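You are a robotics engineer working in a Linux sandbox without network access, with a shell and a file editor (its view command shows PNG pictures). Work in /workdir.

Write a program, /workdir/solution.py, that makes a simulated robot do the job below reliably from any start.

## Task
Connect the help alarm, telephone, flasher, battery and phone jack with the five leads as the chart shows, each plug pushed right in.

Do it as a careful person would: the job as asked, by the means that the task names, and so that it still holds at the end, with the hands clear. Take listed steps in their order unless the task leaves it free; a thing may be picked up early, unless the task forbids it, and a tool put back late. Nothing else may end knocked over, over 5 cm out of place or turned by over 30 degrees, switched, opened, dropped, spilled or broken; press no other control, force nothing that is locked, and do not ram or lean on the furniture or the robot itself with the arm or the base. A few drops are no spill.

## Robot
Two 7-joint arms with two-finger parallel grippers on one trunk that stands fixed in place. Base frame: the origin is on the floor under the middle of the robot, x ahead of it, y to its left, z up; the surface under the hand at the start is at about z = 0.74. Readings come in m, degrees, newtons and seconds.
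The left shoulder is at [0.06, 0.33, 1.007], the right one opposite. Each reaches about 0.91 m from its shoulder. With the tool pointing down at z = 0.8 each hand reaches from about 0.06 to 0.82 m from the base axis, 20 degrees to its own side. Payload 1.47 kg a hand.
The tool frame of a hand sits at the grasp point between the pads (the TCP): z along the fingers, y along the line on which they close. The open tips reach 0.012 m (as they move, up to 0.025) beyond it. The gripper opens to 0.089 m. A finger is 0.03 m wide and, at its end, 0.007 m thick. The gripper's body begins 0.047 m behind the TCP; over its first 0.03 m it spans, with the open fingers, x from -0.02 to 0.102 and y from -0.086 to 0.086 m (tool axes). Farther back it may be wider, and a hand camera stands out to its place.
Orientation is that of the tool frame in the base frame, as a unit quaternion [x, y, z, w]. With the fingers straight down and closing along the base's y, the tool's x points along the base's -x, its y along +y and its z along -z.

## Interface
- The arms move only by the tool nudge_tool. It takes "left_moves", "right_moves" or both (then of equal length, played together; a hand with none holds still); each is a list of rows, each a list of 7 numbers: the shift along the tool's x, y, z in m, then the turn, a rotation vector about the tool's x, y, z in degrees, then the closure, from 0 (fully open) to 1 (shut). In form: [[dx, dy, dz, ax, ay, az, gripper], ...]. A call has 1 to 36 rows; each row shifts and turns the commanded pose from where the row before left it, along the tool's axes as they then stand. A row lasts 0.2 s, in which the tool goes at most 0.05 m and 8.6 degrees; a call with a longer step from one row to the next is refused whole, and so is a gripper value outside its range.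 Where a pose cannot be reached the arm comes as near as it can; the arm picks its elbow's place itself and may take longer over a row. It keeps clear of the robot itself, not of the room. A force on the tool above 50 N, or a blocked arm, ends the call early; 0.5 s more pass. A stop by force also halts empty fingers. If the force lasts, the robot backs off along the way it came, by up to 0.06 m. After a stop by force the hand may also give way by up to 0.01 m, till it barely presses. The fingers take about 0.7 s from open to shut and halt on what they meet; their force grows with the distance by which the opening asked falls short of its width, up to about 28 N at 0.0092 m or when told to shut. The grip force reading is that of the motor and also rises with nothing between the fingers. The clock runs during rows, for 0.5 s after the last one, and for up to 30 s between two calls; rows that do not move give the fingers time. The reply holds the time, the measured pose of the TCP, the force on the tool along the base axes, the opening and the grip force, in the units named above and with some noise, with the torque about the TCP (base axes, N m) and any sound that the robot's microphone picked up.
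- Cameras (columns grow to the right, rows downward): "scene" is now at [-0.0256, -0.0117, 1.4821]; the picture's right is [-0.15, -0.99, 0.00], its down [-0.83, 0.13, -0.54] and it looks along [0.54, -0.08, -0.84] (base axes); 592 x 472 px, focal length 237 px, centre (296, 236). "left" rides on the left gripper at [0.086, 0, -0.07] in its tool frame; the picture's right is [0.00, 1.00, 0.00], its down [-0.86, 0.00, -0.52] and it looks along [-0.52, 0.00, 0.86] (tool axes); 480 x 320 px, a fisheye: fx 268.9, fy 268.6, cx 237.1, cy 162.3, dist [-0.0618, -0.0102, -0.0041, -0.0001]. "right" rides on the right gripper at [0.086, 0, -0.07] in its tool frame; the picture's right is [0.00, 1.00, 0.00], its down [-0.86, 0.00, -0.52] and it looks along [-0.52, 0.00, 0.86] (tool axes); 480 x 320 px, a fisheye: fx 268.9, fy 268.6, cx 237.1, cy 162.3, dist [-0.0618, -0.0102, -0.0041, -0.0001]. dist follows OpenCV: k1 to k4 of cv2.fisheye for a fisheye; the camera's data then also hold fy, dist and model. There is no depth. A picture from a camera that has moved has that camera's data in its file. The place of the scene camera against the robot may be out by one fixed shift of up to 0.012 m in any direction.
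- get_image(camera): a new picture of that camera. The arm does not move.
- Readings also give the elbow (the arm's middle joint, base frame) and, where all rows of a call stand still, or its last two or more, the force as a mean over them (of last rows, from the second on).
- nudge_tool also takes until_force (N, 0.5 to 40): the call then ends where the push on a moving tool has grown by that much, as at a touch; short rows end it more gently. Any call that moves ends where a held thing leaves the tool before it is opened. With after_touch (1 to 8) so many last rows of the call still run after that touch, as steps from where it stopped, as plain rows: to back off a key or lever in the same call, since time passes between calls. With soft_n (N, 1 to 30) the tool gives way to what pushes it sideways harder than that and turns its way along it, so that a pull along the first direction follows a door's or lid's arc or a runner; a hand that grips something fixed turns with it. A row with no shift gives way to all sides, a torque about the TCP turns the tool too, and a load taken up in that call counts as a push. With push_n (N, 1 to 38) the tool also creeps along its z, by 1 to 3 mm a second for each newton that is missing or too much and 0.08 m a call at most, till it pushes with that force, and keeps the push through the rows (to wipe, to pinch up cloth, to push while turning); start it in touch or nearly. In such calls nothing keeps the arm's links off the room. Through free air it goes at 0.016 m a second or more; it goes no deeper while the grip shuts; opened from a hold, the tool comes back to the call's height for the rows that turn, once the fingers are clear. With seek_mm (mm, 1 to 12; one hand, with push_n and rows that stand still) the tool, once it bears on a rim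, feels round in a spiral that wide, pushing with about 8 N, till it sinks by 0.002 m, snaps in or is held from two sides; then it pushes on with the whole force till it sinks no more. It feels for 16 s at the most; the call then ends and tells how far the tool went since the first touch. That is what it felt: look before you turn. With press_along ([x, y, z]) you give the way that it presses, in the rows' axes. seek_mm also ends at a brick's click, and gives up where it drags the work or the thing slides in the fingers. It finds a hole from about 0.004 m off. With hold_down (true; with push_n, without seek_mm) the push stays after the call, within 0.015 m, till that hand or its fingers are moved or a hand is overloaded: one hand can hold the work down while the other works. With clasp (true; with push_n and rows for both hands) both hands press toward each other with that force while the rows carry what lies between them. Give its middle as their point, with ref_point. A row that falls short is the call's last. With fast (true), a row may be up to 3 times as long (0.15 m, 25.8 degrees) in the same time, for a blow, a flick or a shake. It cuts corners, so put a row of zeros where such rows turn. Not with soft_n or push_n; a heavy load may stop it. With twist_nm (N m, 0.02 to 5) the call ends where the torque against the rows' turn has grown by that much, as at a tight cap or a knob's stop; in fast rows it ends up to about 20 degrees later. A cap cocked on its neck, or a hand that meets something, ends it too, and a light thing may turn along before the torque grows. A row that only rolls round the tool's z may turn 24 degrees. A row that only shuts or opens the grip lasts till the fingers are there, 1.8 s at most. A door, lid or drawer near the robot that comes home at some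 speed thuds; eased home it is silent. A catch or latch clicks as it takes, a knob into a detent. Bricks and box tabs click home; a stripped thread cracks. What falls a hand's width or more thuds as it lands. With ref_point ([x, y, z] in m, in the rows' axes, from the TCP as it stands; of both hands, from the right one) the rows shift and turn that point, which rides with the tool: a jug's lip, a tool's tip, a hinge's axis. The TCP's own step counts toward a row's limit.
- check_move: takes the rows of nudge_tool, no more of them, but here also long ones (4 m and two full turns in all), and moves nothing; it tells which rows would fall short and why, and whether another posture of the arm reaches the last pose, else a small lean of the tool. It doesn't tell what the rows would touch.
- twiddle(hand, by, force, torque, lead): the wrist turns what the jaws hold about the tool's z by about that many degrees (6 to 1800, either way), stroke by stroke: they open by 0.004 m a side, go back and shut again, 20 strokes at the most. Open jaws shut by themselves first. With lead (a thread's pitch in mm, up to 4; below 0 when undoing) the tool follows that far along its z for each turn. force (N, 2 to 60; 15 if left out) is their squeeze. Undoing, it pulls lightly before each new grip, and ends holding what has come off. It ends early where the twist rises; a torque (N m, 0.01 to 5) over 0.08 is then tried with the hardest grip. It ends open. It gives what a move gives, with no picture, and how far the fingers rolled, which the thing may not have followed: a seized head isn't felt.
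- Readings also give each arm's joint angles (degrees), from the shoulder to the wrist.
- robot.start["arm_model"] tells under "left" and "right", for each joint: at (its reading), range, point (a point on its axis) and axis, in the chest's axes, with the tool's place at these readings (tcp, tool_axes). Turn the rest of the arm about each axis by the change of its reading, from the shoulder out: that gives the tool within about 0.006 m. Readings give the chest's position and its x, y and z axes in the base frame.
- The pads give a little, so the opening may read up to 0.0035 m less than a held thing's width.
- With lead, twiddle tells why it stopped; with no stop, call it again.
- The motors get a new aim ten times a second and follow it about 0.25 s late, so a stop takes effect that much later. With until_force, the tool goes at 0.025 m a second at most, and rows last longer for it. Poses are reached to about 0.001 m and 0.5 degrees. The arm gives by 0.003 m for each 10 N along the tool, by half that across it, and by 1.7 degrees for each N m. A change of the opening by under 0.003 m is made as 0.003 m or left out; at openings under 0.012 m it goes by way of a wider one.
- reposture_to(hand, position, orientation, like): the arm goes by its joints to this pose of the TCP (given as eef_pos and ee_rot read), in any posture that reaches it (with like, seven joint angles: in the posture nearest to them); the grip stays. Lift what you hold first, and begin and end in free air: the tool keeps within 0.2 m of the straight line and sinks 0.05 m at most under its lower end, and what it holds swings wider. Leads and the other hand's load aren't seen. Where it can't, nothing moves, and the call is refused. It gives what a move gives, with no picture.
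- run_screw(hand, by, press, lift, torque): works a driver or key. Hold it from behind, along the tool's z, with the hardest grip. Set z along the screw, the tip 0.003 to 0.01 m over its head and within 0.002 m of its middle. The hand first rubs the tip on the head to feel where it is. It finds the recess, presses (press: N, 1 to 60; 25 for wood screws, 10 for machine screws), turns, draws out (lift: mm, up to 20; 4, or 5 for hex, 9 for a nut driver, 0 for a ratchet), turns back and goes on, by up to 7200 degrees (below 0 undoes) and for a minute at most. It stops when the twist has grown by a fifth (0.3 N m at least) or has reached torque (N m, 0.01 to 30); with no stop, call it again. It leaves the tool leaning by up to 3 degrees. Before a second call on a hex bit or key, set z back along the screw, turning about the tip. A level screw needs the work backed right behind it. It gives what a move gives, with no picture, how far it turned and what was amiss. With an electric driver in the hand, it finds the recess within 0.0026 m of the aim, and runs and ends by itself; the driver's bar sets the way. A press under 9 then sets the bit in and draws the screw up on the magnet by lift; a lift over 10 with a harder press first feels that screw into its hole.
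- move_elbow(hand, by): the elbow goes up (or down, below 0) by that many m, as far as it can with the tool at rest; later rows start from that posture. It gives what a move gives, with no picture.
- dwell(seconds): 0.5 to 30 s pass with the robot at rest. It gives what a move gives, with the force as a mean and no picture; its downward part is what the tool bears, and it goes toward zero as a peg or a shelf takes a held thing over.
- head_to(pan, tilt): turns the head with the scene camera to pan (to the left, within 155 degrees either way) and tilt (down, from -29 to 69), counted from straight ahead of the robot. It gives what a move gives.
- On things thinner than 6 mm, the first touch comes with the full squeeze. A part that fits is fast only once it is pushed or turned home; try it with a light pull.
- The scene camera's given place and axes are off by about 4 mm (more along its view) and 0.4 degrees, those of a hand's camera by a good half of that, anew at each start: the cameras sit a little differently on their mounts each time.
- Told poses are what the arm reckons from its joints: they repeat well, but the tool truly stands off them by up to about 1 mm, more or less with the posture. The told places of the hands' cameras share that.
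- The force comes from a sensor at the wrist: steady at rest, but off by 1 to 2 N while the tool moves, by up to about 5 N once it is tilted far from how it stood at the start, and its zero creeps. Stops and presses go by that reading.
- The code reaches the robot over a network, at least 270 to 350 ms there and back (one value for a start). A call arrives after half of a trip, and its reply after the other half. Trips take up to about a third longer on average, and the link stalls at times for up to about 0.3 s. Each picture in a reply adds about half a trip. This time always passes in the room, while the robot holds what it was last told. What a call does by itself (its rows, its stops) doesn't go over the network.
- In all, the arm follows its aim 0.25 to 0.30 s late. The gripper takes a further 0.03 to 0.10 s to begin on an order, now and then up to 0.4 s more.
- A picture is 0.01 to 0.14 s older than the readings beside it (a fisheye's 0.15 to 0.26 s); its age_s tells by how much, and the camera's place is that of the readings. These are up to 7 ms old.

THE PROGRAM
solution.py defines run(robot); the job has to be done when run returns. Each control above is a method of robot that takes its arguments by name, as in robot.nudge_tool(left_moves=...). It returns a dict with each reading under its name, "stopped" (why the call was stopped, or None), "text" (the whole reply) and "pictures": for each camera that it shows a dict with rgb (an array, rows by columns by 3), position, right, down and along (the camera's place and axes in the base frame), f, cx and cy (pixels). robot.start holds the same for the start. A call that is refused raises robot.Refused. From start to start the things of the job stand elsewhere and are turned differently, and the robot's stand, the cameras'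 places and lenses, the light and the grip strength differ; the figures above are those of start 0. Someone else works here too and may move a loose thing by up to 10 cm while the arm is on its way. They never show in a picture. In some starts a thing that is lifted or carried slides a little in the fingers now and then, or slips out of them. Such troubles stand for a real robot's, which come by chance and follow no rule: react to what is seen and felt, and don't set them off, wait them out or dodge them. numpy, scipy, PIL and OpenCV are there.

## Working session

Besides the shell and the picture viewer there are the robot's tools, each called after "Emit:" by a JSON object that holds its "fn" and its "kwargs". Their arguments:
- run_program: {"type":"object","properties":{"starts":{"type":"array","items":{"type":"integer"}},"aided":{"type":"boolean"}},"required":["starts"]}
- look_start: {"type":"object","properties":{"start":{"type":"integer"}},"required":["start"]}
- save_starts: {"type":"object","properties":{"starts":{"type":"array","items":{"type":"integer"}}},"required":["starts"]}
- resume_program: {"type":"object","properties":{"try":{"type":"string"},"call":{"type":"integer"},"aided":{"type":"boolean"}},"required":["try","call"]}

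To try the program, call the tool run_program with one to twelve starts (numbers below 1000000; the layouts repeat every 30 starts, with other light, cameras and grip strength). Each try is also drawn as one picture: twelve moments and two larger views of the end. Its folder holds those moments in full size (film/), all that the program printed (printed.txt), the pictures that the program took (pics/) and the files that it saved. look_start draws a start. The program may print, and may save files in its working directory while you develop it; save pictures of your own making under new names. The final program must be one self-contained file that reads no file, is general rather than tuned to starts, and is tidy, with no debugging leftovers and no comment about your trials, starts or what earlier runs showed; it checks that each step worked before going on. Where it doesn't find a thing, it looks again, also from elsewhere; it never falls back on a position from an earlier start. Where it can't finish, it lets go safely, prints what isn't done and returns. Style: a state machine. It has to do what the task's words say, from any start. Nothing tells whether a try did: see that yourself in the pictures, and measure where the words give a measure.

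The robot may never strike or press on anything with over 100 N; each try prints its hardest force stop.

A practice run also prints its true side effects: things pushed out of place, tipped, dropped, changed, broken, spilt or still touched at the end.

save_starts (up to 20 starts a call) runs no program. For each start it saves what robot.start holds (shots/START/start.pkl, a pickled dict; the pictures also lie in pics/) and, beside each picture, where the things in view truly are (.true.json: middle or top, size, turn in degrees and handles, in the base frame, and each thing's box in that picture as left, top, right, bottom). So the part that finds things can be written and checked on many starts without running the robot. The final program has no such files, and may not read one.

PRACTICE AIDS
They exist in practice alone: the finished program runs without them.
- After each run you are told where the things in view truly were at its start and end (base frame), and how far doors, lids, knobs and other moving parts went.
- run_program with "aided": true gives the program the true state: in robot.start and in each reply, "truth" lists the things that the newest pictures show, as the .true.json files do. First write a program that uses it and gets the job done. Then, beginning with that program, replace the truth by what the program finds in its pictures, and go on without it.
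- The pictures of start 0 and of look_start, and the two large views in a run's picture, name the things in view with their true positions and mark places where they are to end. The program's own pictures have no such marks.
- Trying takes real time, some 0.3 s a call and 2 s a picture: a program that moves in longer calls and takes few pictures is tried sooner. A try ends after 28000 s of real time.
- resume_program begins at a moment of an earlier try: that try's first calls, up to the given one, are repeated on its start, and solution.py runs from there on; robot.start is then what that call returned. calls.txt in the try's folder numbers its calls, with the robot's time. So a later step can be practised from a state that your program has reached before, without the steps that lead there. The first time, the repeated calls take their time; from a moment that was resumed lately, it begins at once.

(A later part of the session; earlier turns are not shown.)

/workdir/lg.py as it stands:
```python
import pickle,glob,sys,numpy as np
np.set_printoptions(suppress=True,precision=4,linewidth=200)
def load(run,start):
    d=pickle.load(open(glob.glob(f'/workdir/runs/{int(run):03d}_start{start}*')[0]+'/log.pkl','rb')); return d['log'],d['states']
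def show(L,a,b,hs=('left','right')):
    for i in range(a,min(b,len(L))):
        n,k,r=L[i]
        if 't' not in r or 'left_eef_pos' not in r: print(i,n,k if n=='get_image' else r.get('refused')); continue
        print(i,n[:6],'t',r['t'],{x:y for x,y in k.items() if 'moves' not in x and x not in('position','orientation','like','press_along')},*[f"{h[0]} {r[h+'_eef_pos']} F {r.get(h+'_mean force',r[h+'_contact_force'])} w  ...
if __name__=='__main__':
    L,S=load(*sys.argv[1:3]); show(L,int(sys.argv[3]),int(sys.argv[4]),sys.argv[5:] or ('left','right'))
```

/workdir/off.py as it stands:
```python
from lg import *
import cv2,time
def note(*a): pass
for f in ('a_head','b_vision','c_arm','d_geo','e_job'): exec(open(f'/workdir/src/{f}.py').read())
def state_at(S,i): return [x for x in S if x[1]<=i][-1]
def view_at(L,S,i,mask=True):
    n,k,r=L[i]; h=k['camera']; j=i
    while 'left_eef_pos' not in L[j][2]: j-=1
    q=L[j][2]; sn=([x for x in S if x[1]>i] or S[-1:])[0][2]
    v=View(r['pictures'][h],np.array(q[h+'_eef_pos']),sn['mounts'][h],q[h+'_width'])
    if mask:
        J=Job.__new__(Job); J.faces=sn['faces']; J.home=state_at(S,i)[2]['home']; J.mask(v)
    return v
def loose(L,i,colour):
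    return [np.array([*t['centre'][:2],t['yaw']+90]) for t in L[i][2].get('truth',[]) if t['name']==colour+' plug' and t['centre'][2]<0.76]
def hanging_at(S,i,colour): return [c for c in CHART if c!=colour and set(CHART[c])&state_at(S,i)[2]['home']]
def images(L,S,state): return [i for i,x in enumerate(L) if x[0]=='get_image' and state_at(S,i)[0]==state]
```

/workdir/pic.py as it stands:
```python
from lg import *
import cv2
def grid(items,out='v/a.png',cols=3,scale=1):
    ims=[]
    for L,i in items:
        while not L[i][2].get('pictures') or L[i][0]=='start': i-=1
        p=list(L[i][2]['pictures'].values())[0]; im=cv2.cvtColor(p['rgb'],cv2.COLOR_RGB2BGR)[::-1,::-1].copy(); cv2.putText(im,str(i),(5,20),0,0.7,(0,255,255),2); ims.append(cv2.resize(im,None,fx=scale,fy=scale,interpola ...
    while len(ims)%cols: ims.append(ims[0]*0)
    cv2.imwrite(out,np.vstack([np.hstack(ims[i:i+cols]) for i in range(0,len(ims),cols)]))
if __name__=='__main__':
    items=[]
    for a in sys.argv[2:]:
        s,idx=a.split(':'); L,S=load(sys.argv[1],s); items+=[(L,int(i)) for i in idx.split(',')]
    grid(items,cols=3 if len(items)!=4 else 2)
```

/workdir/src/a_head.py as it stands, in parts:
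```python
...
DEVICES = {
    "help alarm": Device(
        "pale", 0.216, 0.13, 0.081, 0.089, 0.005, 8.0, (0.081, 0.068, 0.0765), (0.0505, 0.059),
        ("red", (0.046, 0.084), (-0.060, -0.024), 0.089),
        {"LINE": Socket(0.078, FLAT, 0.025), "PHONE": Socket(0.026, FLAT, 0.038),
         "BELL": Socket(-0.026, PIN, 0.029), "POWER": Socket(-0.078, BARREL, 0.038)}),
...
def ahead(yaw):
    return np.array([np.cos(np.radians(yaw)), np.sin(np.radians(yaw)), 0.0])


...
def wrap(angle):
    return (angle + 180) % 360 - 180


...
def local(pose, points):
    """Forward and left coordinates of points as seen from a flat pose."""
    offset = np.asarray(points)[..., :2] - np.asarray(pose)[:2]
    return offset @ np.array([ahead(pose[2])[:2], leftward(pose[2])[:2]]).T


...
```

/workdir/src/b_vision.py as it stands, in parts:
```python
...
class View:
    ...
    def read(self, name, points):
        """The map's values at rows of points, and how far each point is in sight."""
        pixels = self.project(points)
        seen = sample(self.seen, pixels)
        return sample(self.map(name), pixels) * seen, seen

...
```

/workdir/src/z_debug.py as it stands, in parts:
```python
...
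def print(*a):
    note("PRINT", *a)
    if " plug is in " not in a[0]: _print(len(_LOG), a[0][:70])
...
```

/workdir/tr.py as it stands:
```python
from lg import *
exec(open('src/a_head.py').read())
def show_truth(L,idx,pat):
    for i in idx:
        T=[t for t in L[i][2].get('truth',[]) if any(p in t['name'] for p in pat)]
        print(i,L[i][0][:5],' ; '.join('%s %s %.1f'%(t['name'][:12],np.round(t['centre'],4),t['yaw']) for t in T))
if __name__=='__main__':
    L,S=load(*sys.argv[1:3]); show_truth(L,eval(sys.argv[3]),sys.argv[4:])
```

```bash
cd /workdir && cat > rel.py <<'E'
from lg import *
exec(open('src/a_head.py').read())
def rel(L,i,dev,colour):
    T=L[i][2].get('truth',[])
    d=[t for t in T if t['name'].startswith(dev)]; P=[t for t in T if t['name']==colour+' plug']
    if not d: return None
    d=d[0]; D=DEVICES[dev]
    yaw=d['yaw']+90
    if abs(wrap(yaw))>90: yaw=wrap(yaw+180)
    face=np.array([*(np.array(d['centre'])-ahead(yaw)*D.depth/2)[:2],yaw])
    return face,[(np.round(local(face,p['centre'])*1000,1),round(p['centre'][2],4),round(wrap(p['yaw']+90-yaw),1)) for p in P]
if __name__=='__main__':
    L,S=load(*sys.argv[1:3])
    for i in eval(sys.argv[3]): print(i,L[i][0][:5],rel(L,i,sys.argv[4],sys.argv[5]))
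E
python3 rel.py 12 62 'range(296,333)' 'help alarm' grey; python3 lg.py 12 62 297 331 left | cut -c1-170
```

```text
296 get_i (array([0.5171, 0.1406, 3.    ]), [(array([-109.4,  149.3]), 0.746, 44.0), (array([-46.1,  77.9]), 0.776, 0.0)])
297 nudge (array([0.5171, 0.1406, 3.    ]), [(array([-109.4,  149.3]), 0.746, 44.0), (array([-29.,  78.]), 0.776, 0.0)])
298 nudge (array([0.5171, 0.1406, 3.    ]), [(array([-109.4,  149.3]), 0.746, 44.0), (array([-24. ,  78.8]), 0.777, 0.0)])
299 nudge (array([0.5171, 0.1406, 3.    ]), [(array([-109.4,  149.3]), 0.746, 44.0), (array([-22.1,  77.7]), 0.776, 0.0)])
300 nudge (array([0.5171, 0.1406, 3.    ]), [(array([-109.4,  149.3]), 0.746, 44.0), (array([-19.1,  77.5]), 0.776, 0.0)])
301 nudge (array([0.5171, 0.1406, 3.    ]), [(array([-109.4,  149.3]), 0.746, 44.0), (array([-18.1,  77.5]), 0.776, 0.0)])
302 nudge (array([0.5171, 0.1406, 3.    ]), [(array([-109.4,  149.3]), 0.746, 44.0), (array([-16. ,  78.3]), 0.776, 0.0)])
303 nudge (array([0.5191, 0.1406, 3.    ]), [(array([-111.4,  149.4]), 0.746, 44.0), (array([-15. ,  78.3]), 0.776, 0.0)])
304 nudge (array([0.523 , 0.1419, 1.    ]), [(array([-120.5,  144.3]), 0.746, 45.0), (array([-15.7,  77.4]), 0.775, 2.0)])
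305 nudge (array([0.523 , 0.1419, 1.    ]), [(array([-120.5,  144.3]), 0.746, 45.0), (array([-15.7,  77.4]), 0.775, 2.0)])
306 nudge (array([0.523 , 0.1419, 1.    ]), [(array([-120.5,  144.3]), 0.746, 45.0), (array([-15.7,  77.4]), 0.775, 2.0)])
307 nudge (array([ 0.527 ,  0.1431, -1.    ]), [(array([-129.4,  138.6]), 0.746, 47.0), (array([-15.3,  76.6]), 0.775, 3.0)])
308 nudge (array([ 0.527 ,  0.1431, -1.    ]), [(array([-129.4,  138.6]), 0.746, 47.0), (array([-15.3,  76.6]), 0.775, 3.0)])
309 nudge (array([ 0.527 ,  0.1431, -1.    ]), [(array([-129.4,  138.6]), 0.746, 47.0), (array([-15.3,  76.6]), 0.775, 3.0)])
310 nudge (array([ 0.527 ,  0.1431, -1.    ]), [(array([-129.4,  138.6]), 0.746, 47.0), (array([-15.3,  76.6]), 0.775, 3.0)])
311 nudge (array([ 0.527 ,  0.1431, -1.    ]), [(array([-129.4,  138.6]), 0.746, 47.0), (array([-15.3,  76.6]), 0.775, 4.0)])
312 nudge (array([ 0.527 ,  0.1431, -1.    ]), [(array([-129.4,  138.6]), 0.746, 47.0), (array([-15.3,  76.6]), 0.775, 4.0)])
313 nudge (array([ 0.527 ,  0.1431, -1.    ]), [(array([-129.4,  138.6]), 0.746, 47.0), (array([-15.3,  76.6]), 0.775, 4.0)])
314 nudge (array([ 0.532 ,  0.1433, -2.    ]), [(array([-136.9,  136. ]), 0.746, 47.0), (array([-14.7,  77.3]), 0.775, 3.0)])
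315 nudge (array([ 0.532 ,  0.1433, -2.    ]), [(array([-136.9,  136. ]), 0.746, 47.0), (array([-14.7,  77.3]), 0.775, 3.0)])
316 nudge (array([ 0.532 ,  0.1433, -2.    ]), [(array([-136.9,  136. ]), 0.746, 47.0), (array([-14.7,  77.3]), 0.775, 3.0)])
317 nudge (array([ 0.5381,  0.1434, -3.    ]), [(array([-145.3,  133.2]), 0.746, 48.0), (array([-14.2,  78. ]), 0.775, 3.0)])
318 nudge (array([ 0.5381,  0.1434, -3.    ]), [(array([-145.3,  133.2]), 0.746, 48.0), (array([-14.2,  78. ]), 0.775, 3.0)])
319 nudge (array([ 0.5381,  0.1434, -3.    ]), [(array([-145.3,  133.2]), 0.746, 48.0), (array([-14.2,  78. ]), 0.775, 3.0)])
320 nudge (array([ 0.5381,  0.1434, -3.    ]), [(array([-145.3,  133.2]), 0.746, 48.0), (array([-14.2,  78. ]), 0.775, 3.0)])
321 nudge (array([ 0.5381,  0.1434, -3.    ]), [(array([-145.3,  133.2]), 0.746, 48.0), (array([-15.2,  77.9]), 0.775, 3.0)])
322 nudge (array([ 0.5381,  0.1434, -3.    ]), [(array([-145.3,  133.2]), 0.746, 48.0), (array([-15.2,  77.9]), 0.775, 3.0)])
323 nudge (array([ 0.5381,  0.1434, -3.    ]), [(array([-145.3,  133.2]), 0.746, 48.0), (array([-15.2,  77.9]), 0.775, 3.0)])
324 nudge (array([ 0.5432,  0.1445, -4.    ]), [(array([-152.5,  129.1]), 0.746, 49.0), (array([-15.5,  76.6]), 0.775, 4.0)])
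325 nudge (array([ 0.5432,  0.1445, -4.    ]), [(array([-152.5,  129.1]), 0.746, 49.0), (array([-15.5,  76.6]), 0.775, 4.0)])
326 nudge (array([ 0.5432,  0.1445, -4.    ]), [(array([-152.5,  129.1]), 0.746, 49.0), (array([-15.5,  76.6]), 0.775, 4.0)])
327 nudge (array([ 0.5432,  0.1445, -4.    ]), [(array([-152.5,  129.1]), 0.746, 49.0), (array([-15.5,  76.6]), 0.775, 4.0)])
328 nudge (array([ 0.5432,  0.1445, -4.    ]), [(array([-152.5,  129.1]), 0.746, 49.0), (array([-15.5,  76.6]), 0.775, 4.0)])
329 nudge (array([0.5225, 0.1411, 7.    ]), [(array([-104.2,  156.8]), 0.746, 38.0), (array([-15.8,  80.4]), 0.775, -4.0)])
330 nudge (array([0.5225, 0.1411, 7.    ]), [(array([-104.2,  156.8]), 0.746, 38.0), (array([-15.8,  80.4]), 0.775, -4.0)])
331 nudge (array([0.5225, 0.1411, 7.    ]), [(array([-104.2,  156.8]), 0.746, 38.0), (array([-15.8,  80.4]), 0.775, -4.0)])
332 nudge (array([0.5225, 0.1411, 7.    ]), [(array([-104.2,  156.8]), 0.746, 38.0), (array([-15.8,  80.4]), 0.775, -4.0)])
297 nudge_ t 608.3 {} l [0.4756, 0.2169, 0.7974] F [-0.92, -1.08, -0.22] w 0.0151  
298 nudge_ t 610.1 {} l [0.4809, 0.2175, 0.7983] F [-0.88, -0.93, -0.31] w 0.0151  
299 nudge_ t 611.6 {} l [0.4825, 0.2167, 0.7976] F [-3.01, -0.88, -1.25] w 0.0151  
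300 nudge_ t 613.0 {} l [0.4853, 0.2171, 0.7976] F [-5.57, -1.21, 0.23] w 0.0151  
301 nudge_ t 614.5 {} l [0.4869, 0.217, 0.7974] F [-9.21, -0.03, 5.71] w 0.0151  
302 nudge_ t 615.9 {} l [0.4884, 0.2171, 0.7976] F [-12.96, -0.9, 9.26] w 0.0151  
303 nudge_ t 617.3 {} l [0.4915, 0.2175, 0.7971] F [-15.24, 0.4, 11.13] w 0.0149  
304 nudge_ t 618.8 {} l [0.4975, 0.2188, 0.7964] F [-8.74, 1.43, 8.92] w 0.0149  
305 nudge_ t 620.2 {} l [0.4975, 0.2187, 0.7964] F [-15.7, 1.55, 15.34] w 0.0149  
306 nudge_ t 621.6 {} l [0.4979, 0.2188, 0.7959] F [-22.78, 1.65, 21.63] w 0.0149  
307 nudge_ t 623.1 {} l [0.5056, 0.2202, 0.7953] F [-10.09, 0.86, 13.11] w 0.0151  
308 nudge_ t 624.5 {} l [0.5056, 0.22, 0.7953] F [-1.27, -0.43, -0.27] w 0.0151  
309 nudge_ t 626.1 {} l [0.5056, 0.22, 0.7953] F [-0.74, -0.65, -0.36] w 0.0227  
310 nudge_ t 627.6 {} l [0.5035, 0.2195, 0.7982] F [-0.82, -0.7, -0.37] w 0.0232  
311 nudge_ t 629.2 {} l [0.5035, 0.2196, 0.7982] F [-0.87, -0.46, -0.35] w 0.0151  
312 nudge_ t 630.6 {} l [0.5036, 0.2197, 0.7983] F [-6.94, -0.81, 2.63] w 0.0149  
313 nudge_ t 632.1 {} l [0.5037, 0.2197, 0.7983] F [-15.82, 0.7, 10.02] w 0.0149  
314 nudge_ t 633.5 {} l [0.5107, 0.2209, 0.7978] F [-7.89, 1.24, 7.6] w 0.0151  
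315 nudge_ t 635.0 {} l [0.5107, 0.2209, 0.7978] F [-17.23, 2.44, 15.3] w 0.0151  
316 nudge_ t 636.4 {} l [0.511, 0.2209, 0.7976] F [-24.69, 2.38, 22.19] w 0.0151  
317 nudge_ t 637.8 {} l [0.5185, 0.2214, 0.7972] F [-13.49, -0.2, 13.97] w 0.0157  
318 nudge_ t 639.3 {} l [0.5185, 0.2214, 0.7972] F [-3.45, 0.2, 1.06] w 0.0157  
319 nudge_ t 640.9 {} l [0.5194, 0.2217, 0.7974] F [-1.13, -0.75, -0.07] w 0.024  
320 nudge_ t 642.3 {} l [0.5167, 0.2213, 0.7983] F [-0.78, -0.75, -0.36] w 0.0243  
321 nudge_ t 644.0 {} l [0.5167, 0.2211, 0.7984] F [-0.95, -0.89, -0.33] w 0.0157  
322 nudge_ t 645.4 {} l [0.5169, 0.2211, 0.7985] F [-7.25, -1.15, 2.59] w 0.0157  
323 nudge_ t 646.8 {} l [0.517, 0.2211, 0.7986] F [-16.03, -0.76, 9.55] w 0.0157  
324 nudge_ t 648.3 {} l [0.523, 0.2216, 0.7981] F [-11.5, 0.08, 10.18] w 0.0157  
325 nudge_ t 649.7 {} l [0.524, 0.2218, 0.7977] F [-16.64, -0.26, 14.08] w 0.0157  
326 nudge_ t 651.2 {} l [0.5258, 0.2217, 0.7955] F [-17.33, -0.78, 14.07] w 0.0157  
327 nudge_ t 652.6 {} l [0.5284, 0.2217, 0.7933] F [-19.24, -0.87, 15.35] w 0.0157  
328 nudge_ t 654.0 {} l [0.5283, 0.2217, 0.7932] F [-4.05, -2.2, 2.39] w 0.0157  
329 nudge_ t 656.7 {} l [0.4913, 0.2182, 0.7932] F [5.22, -3.12, -0.09] w 0.0149  
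330 nudge_ t 658.7 {} l [0.4913, 0.2182, 0.7932] F [-0.44, -1.24, -0.17] w 0.0259  
```

```bash
cd /workdir && for r in "12 62" "12 63" "12 65" "11 0" "11 31" "11 34"; do echo "== $r"; python3 nt.py $r | grep -E "push|plug is in|^HOLD|REGRIP" | sed -E 's/^ +[0-9]+ PRINT the/   >>/; s/ +push / /' | awk '{ if (length($0)>110) print "..." substr($0,length($0)-105); else print }' | head -44; done 2>&1 | cut -c1-115
```

```text
== 12 62
...0,0,0 | 3.9:1,-1,0 | 5.7:3,-1,1 | 7.0:6,-2,1 | 8.5:10,-2,3 | 10.7:11,-2,2 | 12.9:11,-0,-0* | 13.2:16,-1,2*
   >> black plug is in 5 V of the battery
....7:1,1,-1 | 3.0:3,1,1 | 4.3:6,-0,2 | 5.5:8,1,2 | 6.7:12,-0,4 | 7.4:16,-1,5 | 11.0:12,1,-0* | 11.5:19,-0,4*
   >> black plug is in POWER of the flasher
 -3.4:-0,-0,0 | 1.8:1,-1,1 | 3.2:2,-1,-1
HOLD call 91 t 181 real 359
 5.2:4,-1,-0 | 6.3:8,-3,2 | 8.6:8,-2,1 | 10.9:9,-2,1* | 11.0:14,-3,2*
   >> red plug is in POWER of the help alarm
...0,3 | 6.5:12,-1,3 | 7.4:15,-1,3 | 8.4:18,-1,3 | 12.6:17,-0,3* | 14.6:16,1,1* | 17.5:17,1,3* | 20.6:17,1,3*
   >> red plug is in 12 V of the battery
...,-0,-0 | 2.1:1,-1,-1 | 3.3:2,-2,1 | 5.7:3,-0,0 | 7.7:6,-0,2 | 10.5:8,-1,5 | 13.0:10,-1,6* | 13.1:18,-3,11*
   >> blue plug is in LINE of the telephone
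...1 | 7.4:4,-2,1 | 8.6:8,-4,4 | 10.4:11,-4,6 | 12.8:11,-4,7 | 15.6:11,-3,9 | 17.5:13,-3,10* | 17.6:18,-5,13*
   >> blue plug is in PHONE of the help alarm
...3.6:2,0,-1 | 6.4:5,0,1 | 8.0:8,1,6 | 9.5:12,1,10 | 12.6:14,2,12 | 18.7:8,3,9 | 18.7:15,3,16 | 19.1:22,4,22
REGRIP call 308 t 623 real 1260
 26.9:9,2,14 | 9.5:0,0,0 | 9.6:6,0,3 | 9.7:15,2,10 | 16.8:7,2,8 | 16.8:16,4,16 | 17.1:24,4,23
REGRIP call 318 t 638 real 1292
 24.6:13,1,14 | 9.5:0,-0,0 | 9.7:6,-0,3 | 9.8:15,1,10 | 15.8:11,1,11 | 16.8:16,1,14 | 18.6:17,1,14
 21.2:18,1,16
...-1,1 | 3.2:5,-0,-0 | 6.3:5,-1,1 | 7.7:9,-1,1 | 8.4:13,-1,3 | 11.5:13,-1,1* | 12.4:16,-1,1* | 12.8:21,-2,3*
   >> yellow plug is in BELL of the flasher
 -3.2:-0,-0,0 | 1.9:-0,-0,-0 | 3.7:1,0,-2 | 4.9:4,-0,-1 | 8.3:5,-1,1
HOLD call 637 t 1252 real 2425
 10.2:10,-2,4 | 10.5:14,-3,5 | 11.2:18,-4,4 | 15.2:15,-3,2* | 16.3:17,-2,1* | 20.3:17,-2,-1* | 22.7:17,-3,-0*
   >> yellow plug is in BELL of the help alarm
== 12 63
...,-0,-0 | 3.3:2,-1,1 | 4.6:5,-1,1 | 6.2:8,-1,2 | 7.0:11,-2,2 | 10.4:13,-2,3 | 11.8:13,-2,1* | 12.0:17,-2,2*
   >> black plug is in 5 V of the battery
 -2.5:0,0,-0 | 2.4:1,-1,0 | 3.7:3,-2,0 | 5.0:6,-2,1 | 6.1:9,-1,2 | 7.2:12,-1,4 | 10.9:11,-1,1* | 11.4:15,-2,1*
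   >> black plug is in POWER of the flasher
 -3.2:0,-0,-0 | 1.5:1,0,-0 | 2.7:3,-0,1 | 3.9:6,-2,2
HOLD call 119 t 241 real 446
 5.5:8,-2,4 | 6.1:12,-4,5 | 6.7:15,-4,5 | 10.5:12,-2,2* | 11.2:16,-2,2*
   >> red plug is in POWER of the help alarm
...0,0,-0 | 1.5:1,0,-1 | 2.7:3,-0,-2 | 5.9:4,-1,0 | 7.1:8,-2,2 | 8.5:14,-2,6 | 12.5:13,-1,8* | 12.7:21,-2,12*
   >> blue plug is in LINE of the telephone
...:2,0,1 | 5.2:5,0,2 | 8.1:8,1,4 | 9.7:13,1,8 | 15.4:11,2,10* | 16.4:14,3,11* | 22.9:8,2,11* | 23.0:17,4,16*
   >> grey plug is in LINE of the help alarm
...0,0,0 | 3.1:2,-1,0 | 4.7:5,-2,-0 | 7.6:6,-2,1 | 8.7:11,-3,1 | 10.0:14,-3,3 | 13.8:11,-1,0* | 13.9:19,-4,3*
   >> grey plug is in LINE of the phone jack
... 2.6:0,0,-1 | 4.3:2,0,-0 | 6.3:3,0,1 | 8.5:5,0,0 | 9.7:9,0,2 | 11.6:11,-0,3 | 14.3:10,0,1* | 14.9:16,-1,3*
   >> yellow plug is in BELL of the flasher
...-1 | 6.3:3,-1,1 | 7.3:6,-2,2 | 8.9:10,-4,5 | 11.7:10,-3,4* | 13.4:12,-4,5* | 16.1:12,-3,5* | 18.7:11,-2,4*
   >> yellow plug is in BELL of the help alarm
== 12 65
...-1,0 | 3.0:8,-1,2 | 4.1:10,-1,3 | 4.7:15,-1,4 | 5.6:19,-1,4 | 9.5:18,-1,3* | 10.6:23,-1,6* | 11.6:27,-1,7*
   >> black plug is in 5 V of the battery
 -2.8:-0,0,0 | 1.8:1,1,-2 | 3.0:4,2,-1 | 4.3:7,2,0 | 5.4:10,2,1 | 6.5:14,2,3 | 10.3:11,1,0* | 10.6:19,2,2*
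   >> black plug is in POWER of the flasher
...:1,0,0 | 3.2:3,-1,1 | 4.5:6,-1,2 | 6.0:10,-1,3 | 6.8:14,-2,3 | 7.6:18,-2,4 | 11.8:16,-1,2* | 12.1:23,-1,5*
   >> red plug is in 12 V of the battery
 -2.9:0,0,0 | 1.2:0,-0,0 | 3.6:2,-1,1 | 5.6:4,-1,1
HOLD call 149 t 311 real 586
 7.8:6,-1,2 | 9.6:8,-2,2* | 11.2:12,-2,2* | 11.7:17,-3,3*
   >> red plug is in POWER of the help alarm
 -3.0:0,0,-0 | 2.4:0,-0,-1 | 3.7:3,0,0 | 5.3:5,0,1 | 7.9:8,1,4 | 9.9:13,1,7 | 13.5:12,-0,8* | 13.8:20,0,13*
   >> blue plug is in LINE of the telephone
 -3.5:-0,-0,0 | 1.7:2,0,-1 | 2.9:5,2,-0 | 5.2:4,1,1 | 6.4:9,3,4 | 8.8:12,4,7 | 11.0:14,4,9* | 12.3:17,5,12*
   >> blue plug is in PHONE of the help alarm
...,2,3 | 7.1:11,4,7 | 8.6:15,5,11 | 12.4:14,4,11 | 16.1:12,3,11 | 16.2:18,4,14 | 22.7:12,3,13 | 22.7:20,5,19
REGRIP call 288 t 585 real 1157
 30.4:10,2,14 | 9.1:0,-1,0 | 9.3:7,-0,3 | 10.4:13,3,8 | 13.1:16,4,12 | 18.0:12,2,12 | 18.1:20,4,18
REGRIP call 298 t 601 real 1195
 24.5:14,2,15 | 9.2:1,-1,0 | 9.3:7,0,3 | 9.4:15,3,8 | 16.6:9,2,9 | 16.9:15,4,13 | 18.7:17,4,14
 21.3:17,4,15
...10,3,4 | 8.8:8,4,7 | 9.1:15,5,10 | 15.6:8,4,10 | 15.8:14,4,11 | 22.3:10,3,11 | 22.3:14,5,15 | 22.5:22,7,20
 24.7:20,5,20
...0,0 | 5.5:6,-2,2 | 8.6:9,-3,5 | 10.8:11,-2,7 | 13.3:12,-2,9 | 15.9:13,-2,11 | 19.5:13,-1,12 | 23.3:10,1,12
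REGRIP call 410 t 808 real 1651
 24.3:16,-1,15 | 9.5:-0,1,0 | 9.7:8,-3,3 | 11.6:13,-3,7 | 14.8:14,-2,10 | 19.1:11,1,11 | 20.2:17,-2,15
 22.4:18,-2,15
...5.6:4,2,2 | 7.0:8,2,3 | 9.9:9,2,3 | 10.3:14,2,3 | 11.2:18,1,3 | 12.1:22,1,3 | 16.5:17,1,-2* | 16.6:23,1,1*
   >> yellow plug is in BELL of the flasher
 -3.9:-0,-0,-0 | 2.0:2,-1,0 | 2.7:4,-1,-0 | 3.8:7,-2,2 | 7.0:6,-2,3
HOLD call 634 t 1325 real 2679
 8.3:11,-3,5 | 9.1:16,-4,6 | 9.8:19,-3,5 | 13.8:16,-2,2* | 14.1:22,-3,3*
   >> yellow plug is in BELL of the help alarm
== 11 0
...-1,1 | 4.2:6,-1,2 | 4.8:9,-1,2 | 6.3:13,-1,4 | 7.2:17,-2,4 | 11.6:15,-1,2* | 11.9:19,-1,4* | 12.9:24,-2,5*
   >> red plug is in 12 V of the battery
 -3.2:-0,-0,-0 | 2.1:1,0,0 | 3.3:3,-0,1 | 4.9:7,-1,3 | 6.0:10,-2,5
HOLD call 58 t 110 real 241
 6.3:8,-1,3 | 6.8:12,-1,3 | 9.7:13,-2,4 | 11.2:15,-1,3* | 11.6:20,-1,3*
   >> red plug is in POWER of the help alarm
... 1.6:0,-0,-0 | 3.1:2,1,-0 | 4.9:6,0,1 | 5.8:10,1,2 | 7.0:15,1,4 | 7.9:20,1,5 | 11.6:17,1,4* | 12.6:24,1,7*
   >> black plug is in 5 V of the battery
...0 | 3.5:3,1,1 | 4.8:6,1,3 | 5.9:9,1,3 | 7.0:13,2,5 | 8.1:16,2,4 | 8.9:20,1,3 | 12.7:16,1,0* | 13.2:22,2,2*
   >> black plug is in POWER of the flasher
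....0:1,0,-1 | 2.6:3,0,-1 | 3.6:6,1,2 | 6.6:7,1,3 | 7.6:12,3,7 | 10.3:15,4,10 | 12.7:16,3,12* | 12.9:20,4,14*
   >> blue plug is in LINE of the telephone
... 2.8:3,2,1 | 4.2:4,2,1 | 7.0:5,2,3 | 7.7:9,4,5 | 10.4:10,5,6 | 13.0:10,3,6* | 15.3:14,4,9* | 15.3:17,4,11*
   >> blue plug is in PHONE of the help alarm
... | 3.8:0,-0,-0 | 5.1:4,2,2 | 8.0:6,2,3 | 9.6:8,2,4 | 10.1:12,4,7 | 13.8:12,3,8 | 17.5:12,3,8 | 21.5:10,3,7
== 11 31
...-2,1 | 3.6:4,-2,2 | 4.8:8,-2,2 | 6.3:11,-2,3 | 7.4:15,-1,3 | 11.1:14,-1,2* | 11.5:19,-2,4* | 12.4:25,-2,7*
   >> red plug is in 12 V of the battery
 -2.6:0,-0,0 | 1.8:1,-1,-1 | 2.7:4,-2,0 | 3.8:7,-3,2 | 5.2:10,-4,5
HOLD call 58 t 115 real 221
 -2.3:-0,0,0 | 1.9:0,0,-0 | 3.3:2,-1,0 | 4.8:5,-1,1 | 6.4:8,-2,3
HOLD call 92 t 185 real 374
 6.5:7,-1,2 | 6.9:12,-2,4 | 8.0:15,-2,4 | 12.2:12,-2,1* | 12.4:18,-3,4* | 12.7:22,-2,4*
   >> red plug is in POWER of the help alarm
...2:-0,0,0 | 3.1:2,-0,0 | 4.7:6,-0,2 | 5.9:9,-1,2 | 7.0:14,-1,4 | 8.0:18,-1,4 | 10.8:18,-1,4 | 12.9:20,-1,5*
   >> black plug is in 5 V of the battery
...| 3.2:4,0,0 | 4.3:8,-0,2 | 5.3:10,0,2 | 6.3:16,2,4 | 7.3:20,2,3 | 8.1:24,3,4 | 12.1:21,1,1* | 13.1:26,2,2*
   >> black plug is in POWER of the flasher
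...3,1 | 4.2:6,-4,2 | 6.5:7,-3,3 | 7.5:12,-6,6 | 9.1:14,-6,8 | 11.5:16,-5,9 | 14.0:14,-4,10* | 14.2:21,-7,13*
   >> blue plug is in LINE of the telephone
== 11 34
 -2.0:-0,0,0 | 1.9:0,0,-1 | 3.3:2,-0,0 | 5.5:6,-2,2 | 6.2:8,-1,1 | 9.2:8,-1,2 | 11.2:9,-1,1* | 11.4:17,-3,4*
   >> red plug is in 12 V of the battery
 -3.2:0,-0,0 | 2.1:0,1,-1 | 3.8:2,-0,1 | 5.3:4,-1,1 | 7.5:8,-2,4 | 9.6:8,-2,4
HOLD call 58 t 117 real 262
 -2.9:0,-0,-0 | 1.6:0,-0,0 | 3.4:2,-0,-1 | 5.7:4,-1,0 | 7.3:8,-2,3 | 10.2:8,-2,3*
HOLD call 97 t 199 real 455
...1,6 | 8.4:23,-1,6 | 8.6:28,-1,7 | 10.3:30,-1,5 | 14.6:24,1,-1 | 14.7:29,-0,1 | 14.8:36,-2,5 | 15.0:39,-1,5
....2:-0,0,1 | 3.4:2,1,1 | 4.6:4,1,1 | 6.1:8,0,3 | 8.1:11,0,4 | 10.6:11,-0,3* | 11.5:15,-1,3* | 11.8:21,-0,4*
   >> black plug is in POWER of the flasher
```

View /workdir/start0/pics/000_scene.png

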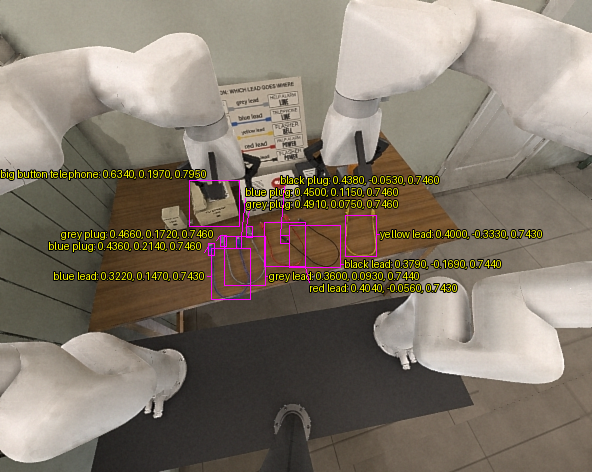

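```bash
cd /workdir && python3 - <<'E'
from off import *
L,S=load(12,62)
print(images(L,S,'survey')[:8])
from pic import grid
i=images(L,S,'survey')
grid([(L,i[0]),(L,i[1])],cols=2,scale=2)
E
```

```text
[4, 5, 7, 8, 37, 38, 40, 41]
```

View /workdir/v/a.png

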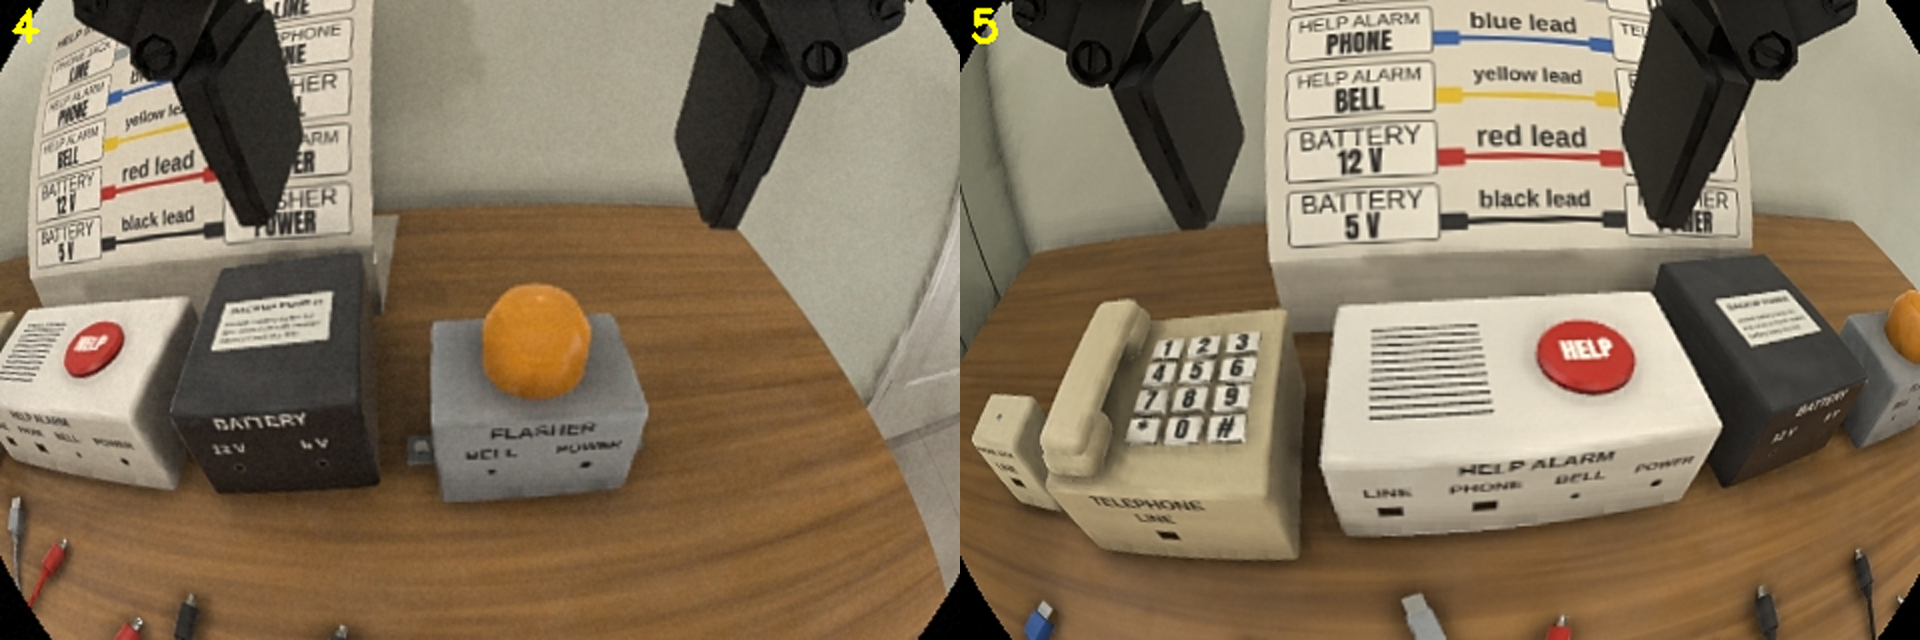

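```bash
cd /workdir && python3 nt.py 12 63 0 345 | grep -v "push" | cut -c1-200 | grep -v -E "^(SURVEY|RECOVER)"; python3 tr.py 12 63 '[5,100,140,147,226,300]' 'red p' 'blue p' 'help' 'batt'
```

```text
HOVER call 9 t 9 real 20 black [battery 5 V] right [  0.5215  -0.0419 -16.8   ] None [7 0.0000 0.0010 0.0310] 0.0002 [  17.   10.   19.  106.  -10.   61. -123.]
  14 hover [ 0.0005 -0.0012 -1.9   ] 0.0541
HOVER call 14 t 28 real 40 black [battery 5 V] right [  0.522   -0.0431 -18.7   ] [ 0.5734 -0.1042 -9.48  ] [0 -0.0250 0.0035 0.0180] 0.0000 [   7.   12.   30.  104.   -7.   66. -122.]
  19 hover [ 0.0018 -0.0008 -1.6   ] 0.0455
  19 holds [[0.0020 0.0041] [0.0190 0.0000] [-0.0250 0.0455] [-0.0400 0.0964] [-0.0580 0.21]]
LAY call 27 t 61 real 95
HOVER call 39 t 79 real 130 black [battery 5 V] right [  0.568   -0.1038 -24.7   ] None [7 0.0000 0.0010 0.0310] 0.0074 [  14.   12.   15.  103.  -10.   61. -123.]
  43 hover [ 0.0027 -0.0006  0.7   ] 0.0000
  50 align [ 0.0022 -0.0013  0.    ] 0.89 [0 0.0000]
  62 PRINT the black plug is in 5 V of the battery
HOVER call 70 t 137 real 244 black [flasher POWER] right [  0.5002  -0.203  -25.8   ] None [7 0.0000 0.0010 0.0310] 0.45 [ -43.  -14.   58.  125.    9.   57. -143.]
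  74 hover [ 0.0017 -0.0008  0.7   ] 0.0000
  81 align [ 0.0026 -0.0023  0.    ] 0.77 [0 0.0000]
  92 PRINT the black plug is in POWER of the flasher
HOVER call 100 t 197 real 366 red [help alarm POWER] right [  0.6185   0.0696 -10.8   ] None [7 0.0000 0.0010 0.0310] 0.0000 [  24.   44.   26.   57.  -24.   78. -122.]
  105 hover [ 0.0022 -0.0019 -1.2   ] 0.0000
  112 align [ 0.0021 -0.0026  0.    ] 0.80 [0 0.0000]
  114 align [-0.0003 -0.      0.    ] 0.78 [0 0.0000]
HOLD call 119 t 241 real 446
  122 hold [-1.78  0.94  4.94] [ 0.7891 -0.4619 -0.4158] [-0.6  0.  -3.5]
  123 hold [ 6.42 -2.51 14.47] [-1.3109  0.4381 -0.1158] [ -5.7179   2.1219 -16.9596]
  124 hold [ 7.52 -3.6  17.61] [-1.5109  0.5381 -0.1158] [ -6.7885   2.4721 -21.4513]
  125 hold [ 5.44 -1.91 20.11] [-1.5109  0.5381 -0.1158] [ -6.7031   2.2079 -23.5316]
  134 PRINT the red plug is in POWER of the help alarm
HOVER call 143 t 286 real 536 red [battery 12 V] right [ 0.5989 -0.0307  4.    ] None [7 0.0000 0.0010 0.0310] 0.0000 [  10.   24.   25.   89.  -15.   64. -145.]
  147 PRINT HOVER: the red plug is no longer where it was seen
HOVER call 155 t 307 real 566 red [battery 12 V] right [ 0.5982 -0.0307  4.1   ] None [7 0.0000 0.0010 0.0310] 0.0002 [  10.   24.   25.   89.  -15.   64. -145.]
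  159 PRINT HOVER: the red plug is no longer where it was seen
HOVER call 167 t 328 real 595 red [battery 12 V] right [ 0.5995 -0.0308  3.    ] None [7 0.0000 0.0010 0.0310] 0.0000 [  10.   24.   25.   89.  -15.   64. -144.]
  171 PRINT HOVER: the red plug is no longer where it was seen
HOVER call 179 t 350 real 626 red [battery 12 V] right [ 0.5989 -0.0306  4.    ] None [2 0.0000 0.0010 0.0310] 0.0144 [  11.   28.   24.   81.  -13.   71. -147.]
  183 hover [ 0.0016 -0.0018 -2.8   ] 0.0747
HOVER call 183 t 362 real 641 red [battery 12 V] right [ 0.6005 -0.0324  1.2   ] [ 0.5575 -0.0893 -8.96  ] [0 -0.0250 0.0035 0.0180] 0.0000 [   5.   27.   32.   85.  -15.   72. -142.]
  188 PRINT HOVER: the red plug is no longer where it was seen
HOVER call 196 t 382 real 670 red [battery 12 V] right [ 0.5989 -0.0303  4.2   ] None [2 0.0000 0.0010 0.0310] 0.0165 [  11.   28.   24.   81.  -13.   71. -147.]
  200 hover [ 0.0014 -0.0022 -3.5   ] 0.0736
HOVER call 200 t 393 real 683 red [battery 12 V] right [ 0.6003 -0.0325  0.7   ] [ 0.5545 -0.1082 -9.08  ] [0 -0.0250 0.0035 0.0180] 0.0000 [   6.   26.   31.   85.  -14.   72. -142.]
  205 PRINT HOVER: the red plug is no longer where it was seen
HOVER call 213 t 413 real 711 red [battery 12 V] right [ 0.5996 -0.0306  3.8   ] None [2 0.0000 0.0010 0.0310] 0.0126 [  12.   28.   24.   81.  -13.   71. -147.]
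  217 hover [ 0.0006 -0.002  -3.1   ] 0.0725
HOVER call 217 t 423 real 722 red [battery 12 V] right [ 0.6002 -0.0326  0.7   ] [ 0.5679 -0.1519 -8.36  ] [0 -0.0250 0.0035 0.0180] 0.0000 [  10.   25.   27.   85.  -12.   72. -143.]
  222 hover [0.0038 0.0002 1.    ] 0.13
  222 holds [[0.0190 0.0138] [-0.0400 0.0055] [-0.0580 0.0000] [0.0020 0.0620] [-0.0250 0.13]]
  224 ! nudge_tool [row 2 r changed]
  224 PRINT PICK: the right hand did not get where it was sent ([row 2 r changed]
HOVER call 234 t 452 real 762 red [battery 12 V] right [ 0.5998 -0.0306  2.8   ] None [2 0.0000 0.0010 0.0310] 0.0032 [  12.   28.   24.   81.  -13.   71. -146.]
  238 hover [ 0.0011 -0.002  -1.4   ] 0.0833
HOVER call 238 t 464 real 776 red [battery 12 V] left [ 0.6009 -0.0326  1.4   ] [ 0.5761 -0.0926 19.64  ] [0 -0.0250 0.0035 0.0180] 0.0000 [  33.   32.    3.   73.   -2.   75. -142.]
  244 PRINT HOVER: the red plug is no longer where it was seen
  253 gone {('flasher', 'POWER')}
HOVER call 261 t 512 real 841 blue [telephone LINE] left [ 0.6677  0.3609 -9.    ] None [7 0.0000 0.0010 0.0310] 0.44 [ 42.  32. -59.  91.  32.  67. 148.]
  265 hover [ 0.0018 -0.0019 -3.    ] 0.0087
  272 align [ 0.0017 -0.0007  0.    ] 0.90 [0 0.0000]
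  283 PRINT the blue plug is in LINE of the telephone
  292 gone {('flasher', 'POWER')}
  300 PRINT CHOOSE: no way is seen for the blue lead
HOVER call 300 t 590 real 1007 grey [help alarm LINE] left [  0.5955   0.1151 -12.7   ] None [7 0.0000 0.0010 0.0310] 0.53 [ -34.   29.   68.  100.  -32.   65. -150.]
  304 hover [ 0.001  -0.0004  1.5   ] 0.0006
  311 align [ 0.001  -0.0015  0.    ] 0.93 [0 0.0000]
  324 PRINT the grey plug is in LINE of the help alarm
  333 PRINT CHOOSE: no way is seen for the blue lead
HOVER call 333 t 687 real 1187 grey [phone jack LINE] left [ 0.6162  0.2127 -9.    ] None [7 0.0000 0.0010 0.0310] 1.25 [ 73.  31. -74. 102.  34.  65. 161.]
  337 hover [-0.0017  0.0013  0.4   ] 0.0000
  344 align [-0.0004 -0.0011  0.    ] 0.78 [0 0.0000]
5 get_i blue plug [0.671 0.358 0.746] -102.0 ; blue plug [0.65  0.261 0.746] -102.0 ; red plug [0.62  0.068 0.746] -102.0 ; red plug [ 0.6   -0.03   0.746] -101.0
100 repos blue plug [0.671 0.358 0.746] -102.0 ; blue plug [0.65  0.261 0.746] -102.0 ; red plug [0.62  0.068 0.746] -102.0 ; red plug [ 0.6   -0.03   0.746] -101.0
140 nudge blue plug [0.671 0.358 0.746] -102.0 ; blue plug [0.65  0.261 0.746] -102.0 ; red plug [ 0.641 -0.047  0.776] -103.0 ; red plug [ 0.6   -0.033  0.747] -88.0
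147 nudge blue plug [0.671 0.358 0.746] -102.0 ; blue plug [0.65  0.261 0.746] -102.0 ; red plug [ 0.641 -0.047  0.776] -103.0 ; red plug [ 0.6   -0.033  0.747] -88.0 ; help alarm u [0.735 0.012 0.785] -103.0
226 nudge blue plug [0.671 0.358 0.746] -102.0 ; blue plug [0.65  0.261 0.746] -102.0 ; red plug [ 0.641 -0.046  0.775] -104.0 ; red plug [ 0.6   -0.033  0.747] -88.0 ; help alarm u [0.735 0.012 0.785] -103.0
300 repos blue plug [0.714 0.237 0.776] -106.0 ; blue plug [0.65  0.259 0.746] -88.0 ; red plug [ 0.641 -0.046  0.775] -104.0 ; red plug [ 0.6   -0.033  0.747] -88.0 ; help alarm u [0.735 0.012 0.785] -103.0
```

```bash
cd /workdir && python3 - <<'E'
from off import *
L,S=load(12,63)
from pic import grid
s=images(L,S,'survey'); print([i for i in s if 240<i<300])
grid([(L,i) for i in (146,182,187,221,250,252)],cols=3,scale=1.3)
E
```

```text
[248, 249, 251, 252, 256, 257, 259, 260, 287, 288, 290, 291, 295, 296, 298, 299]
```

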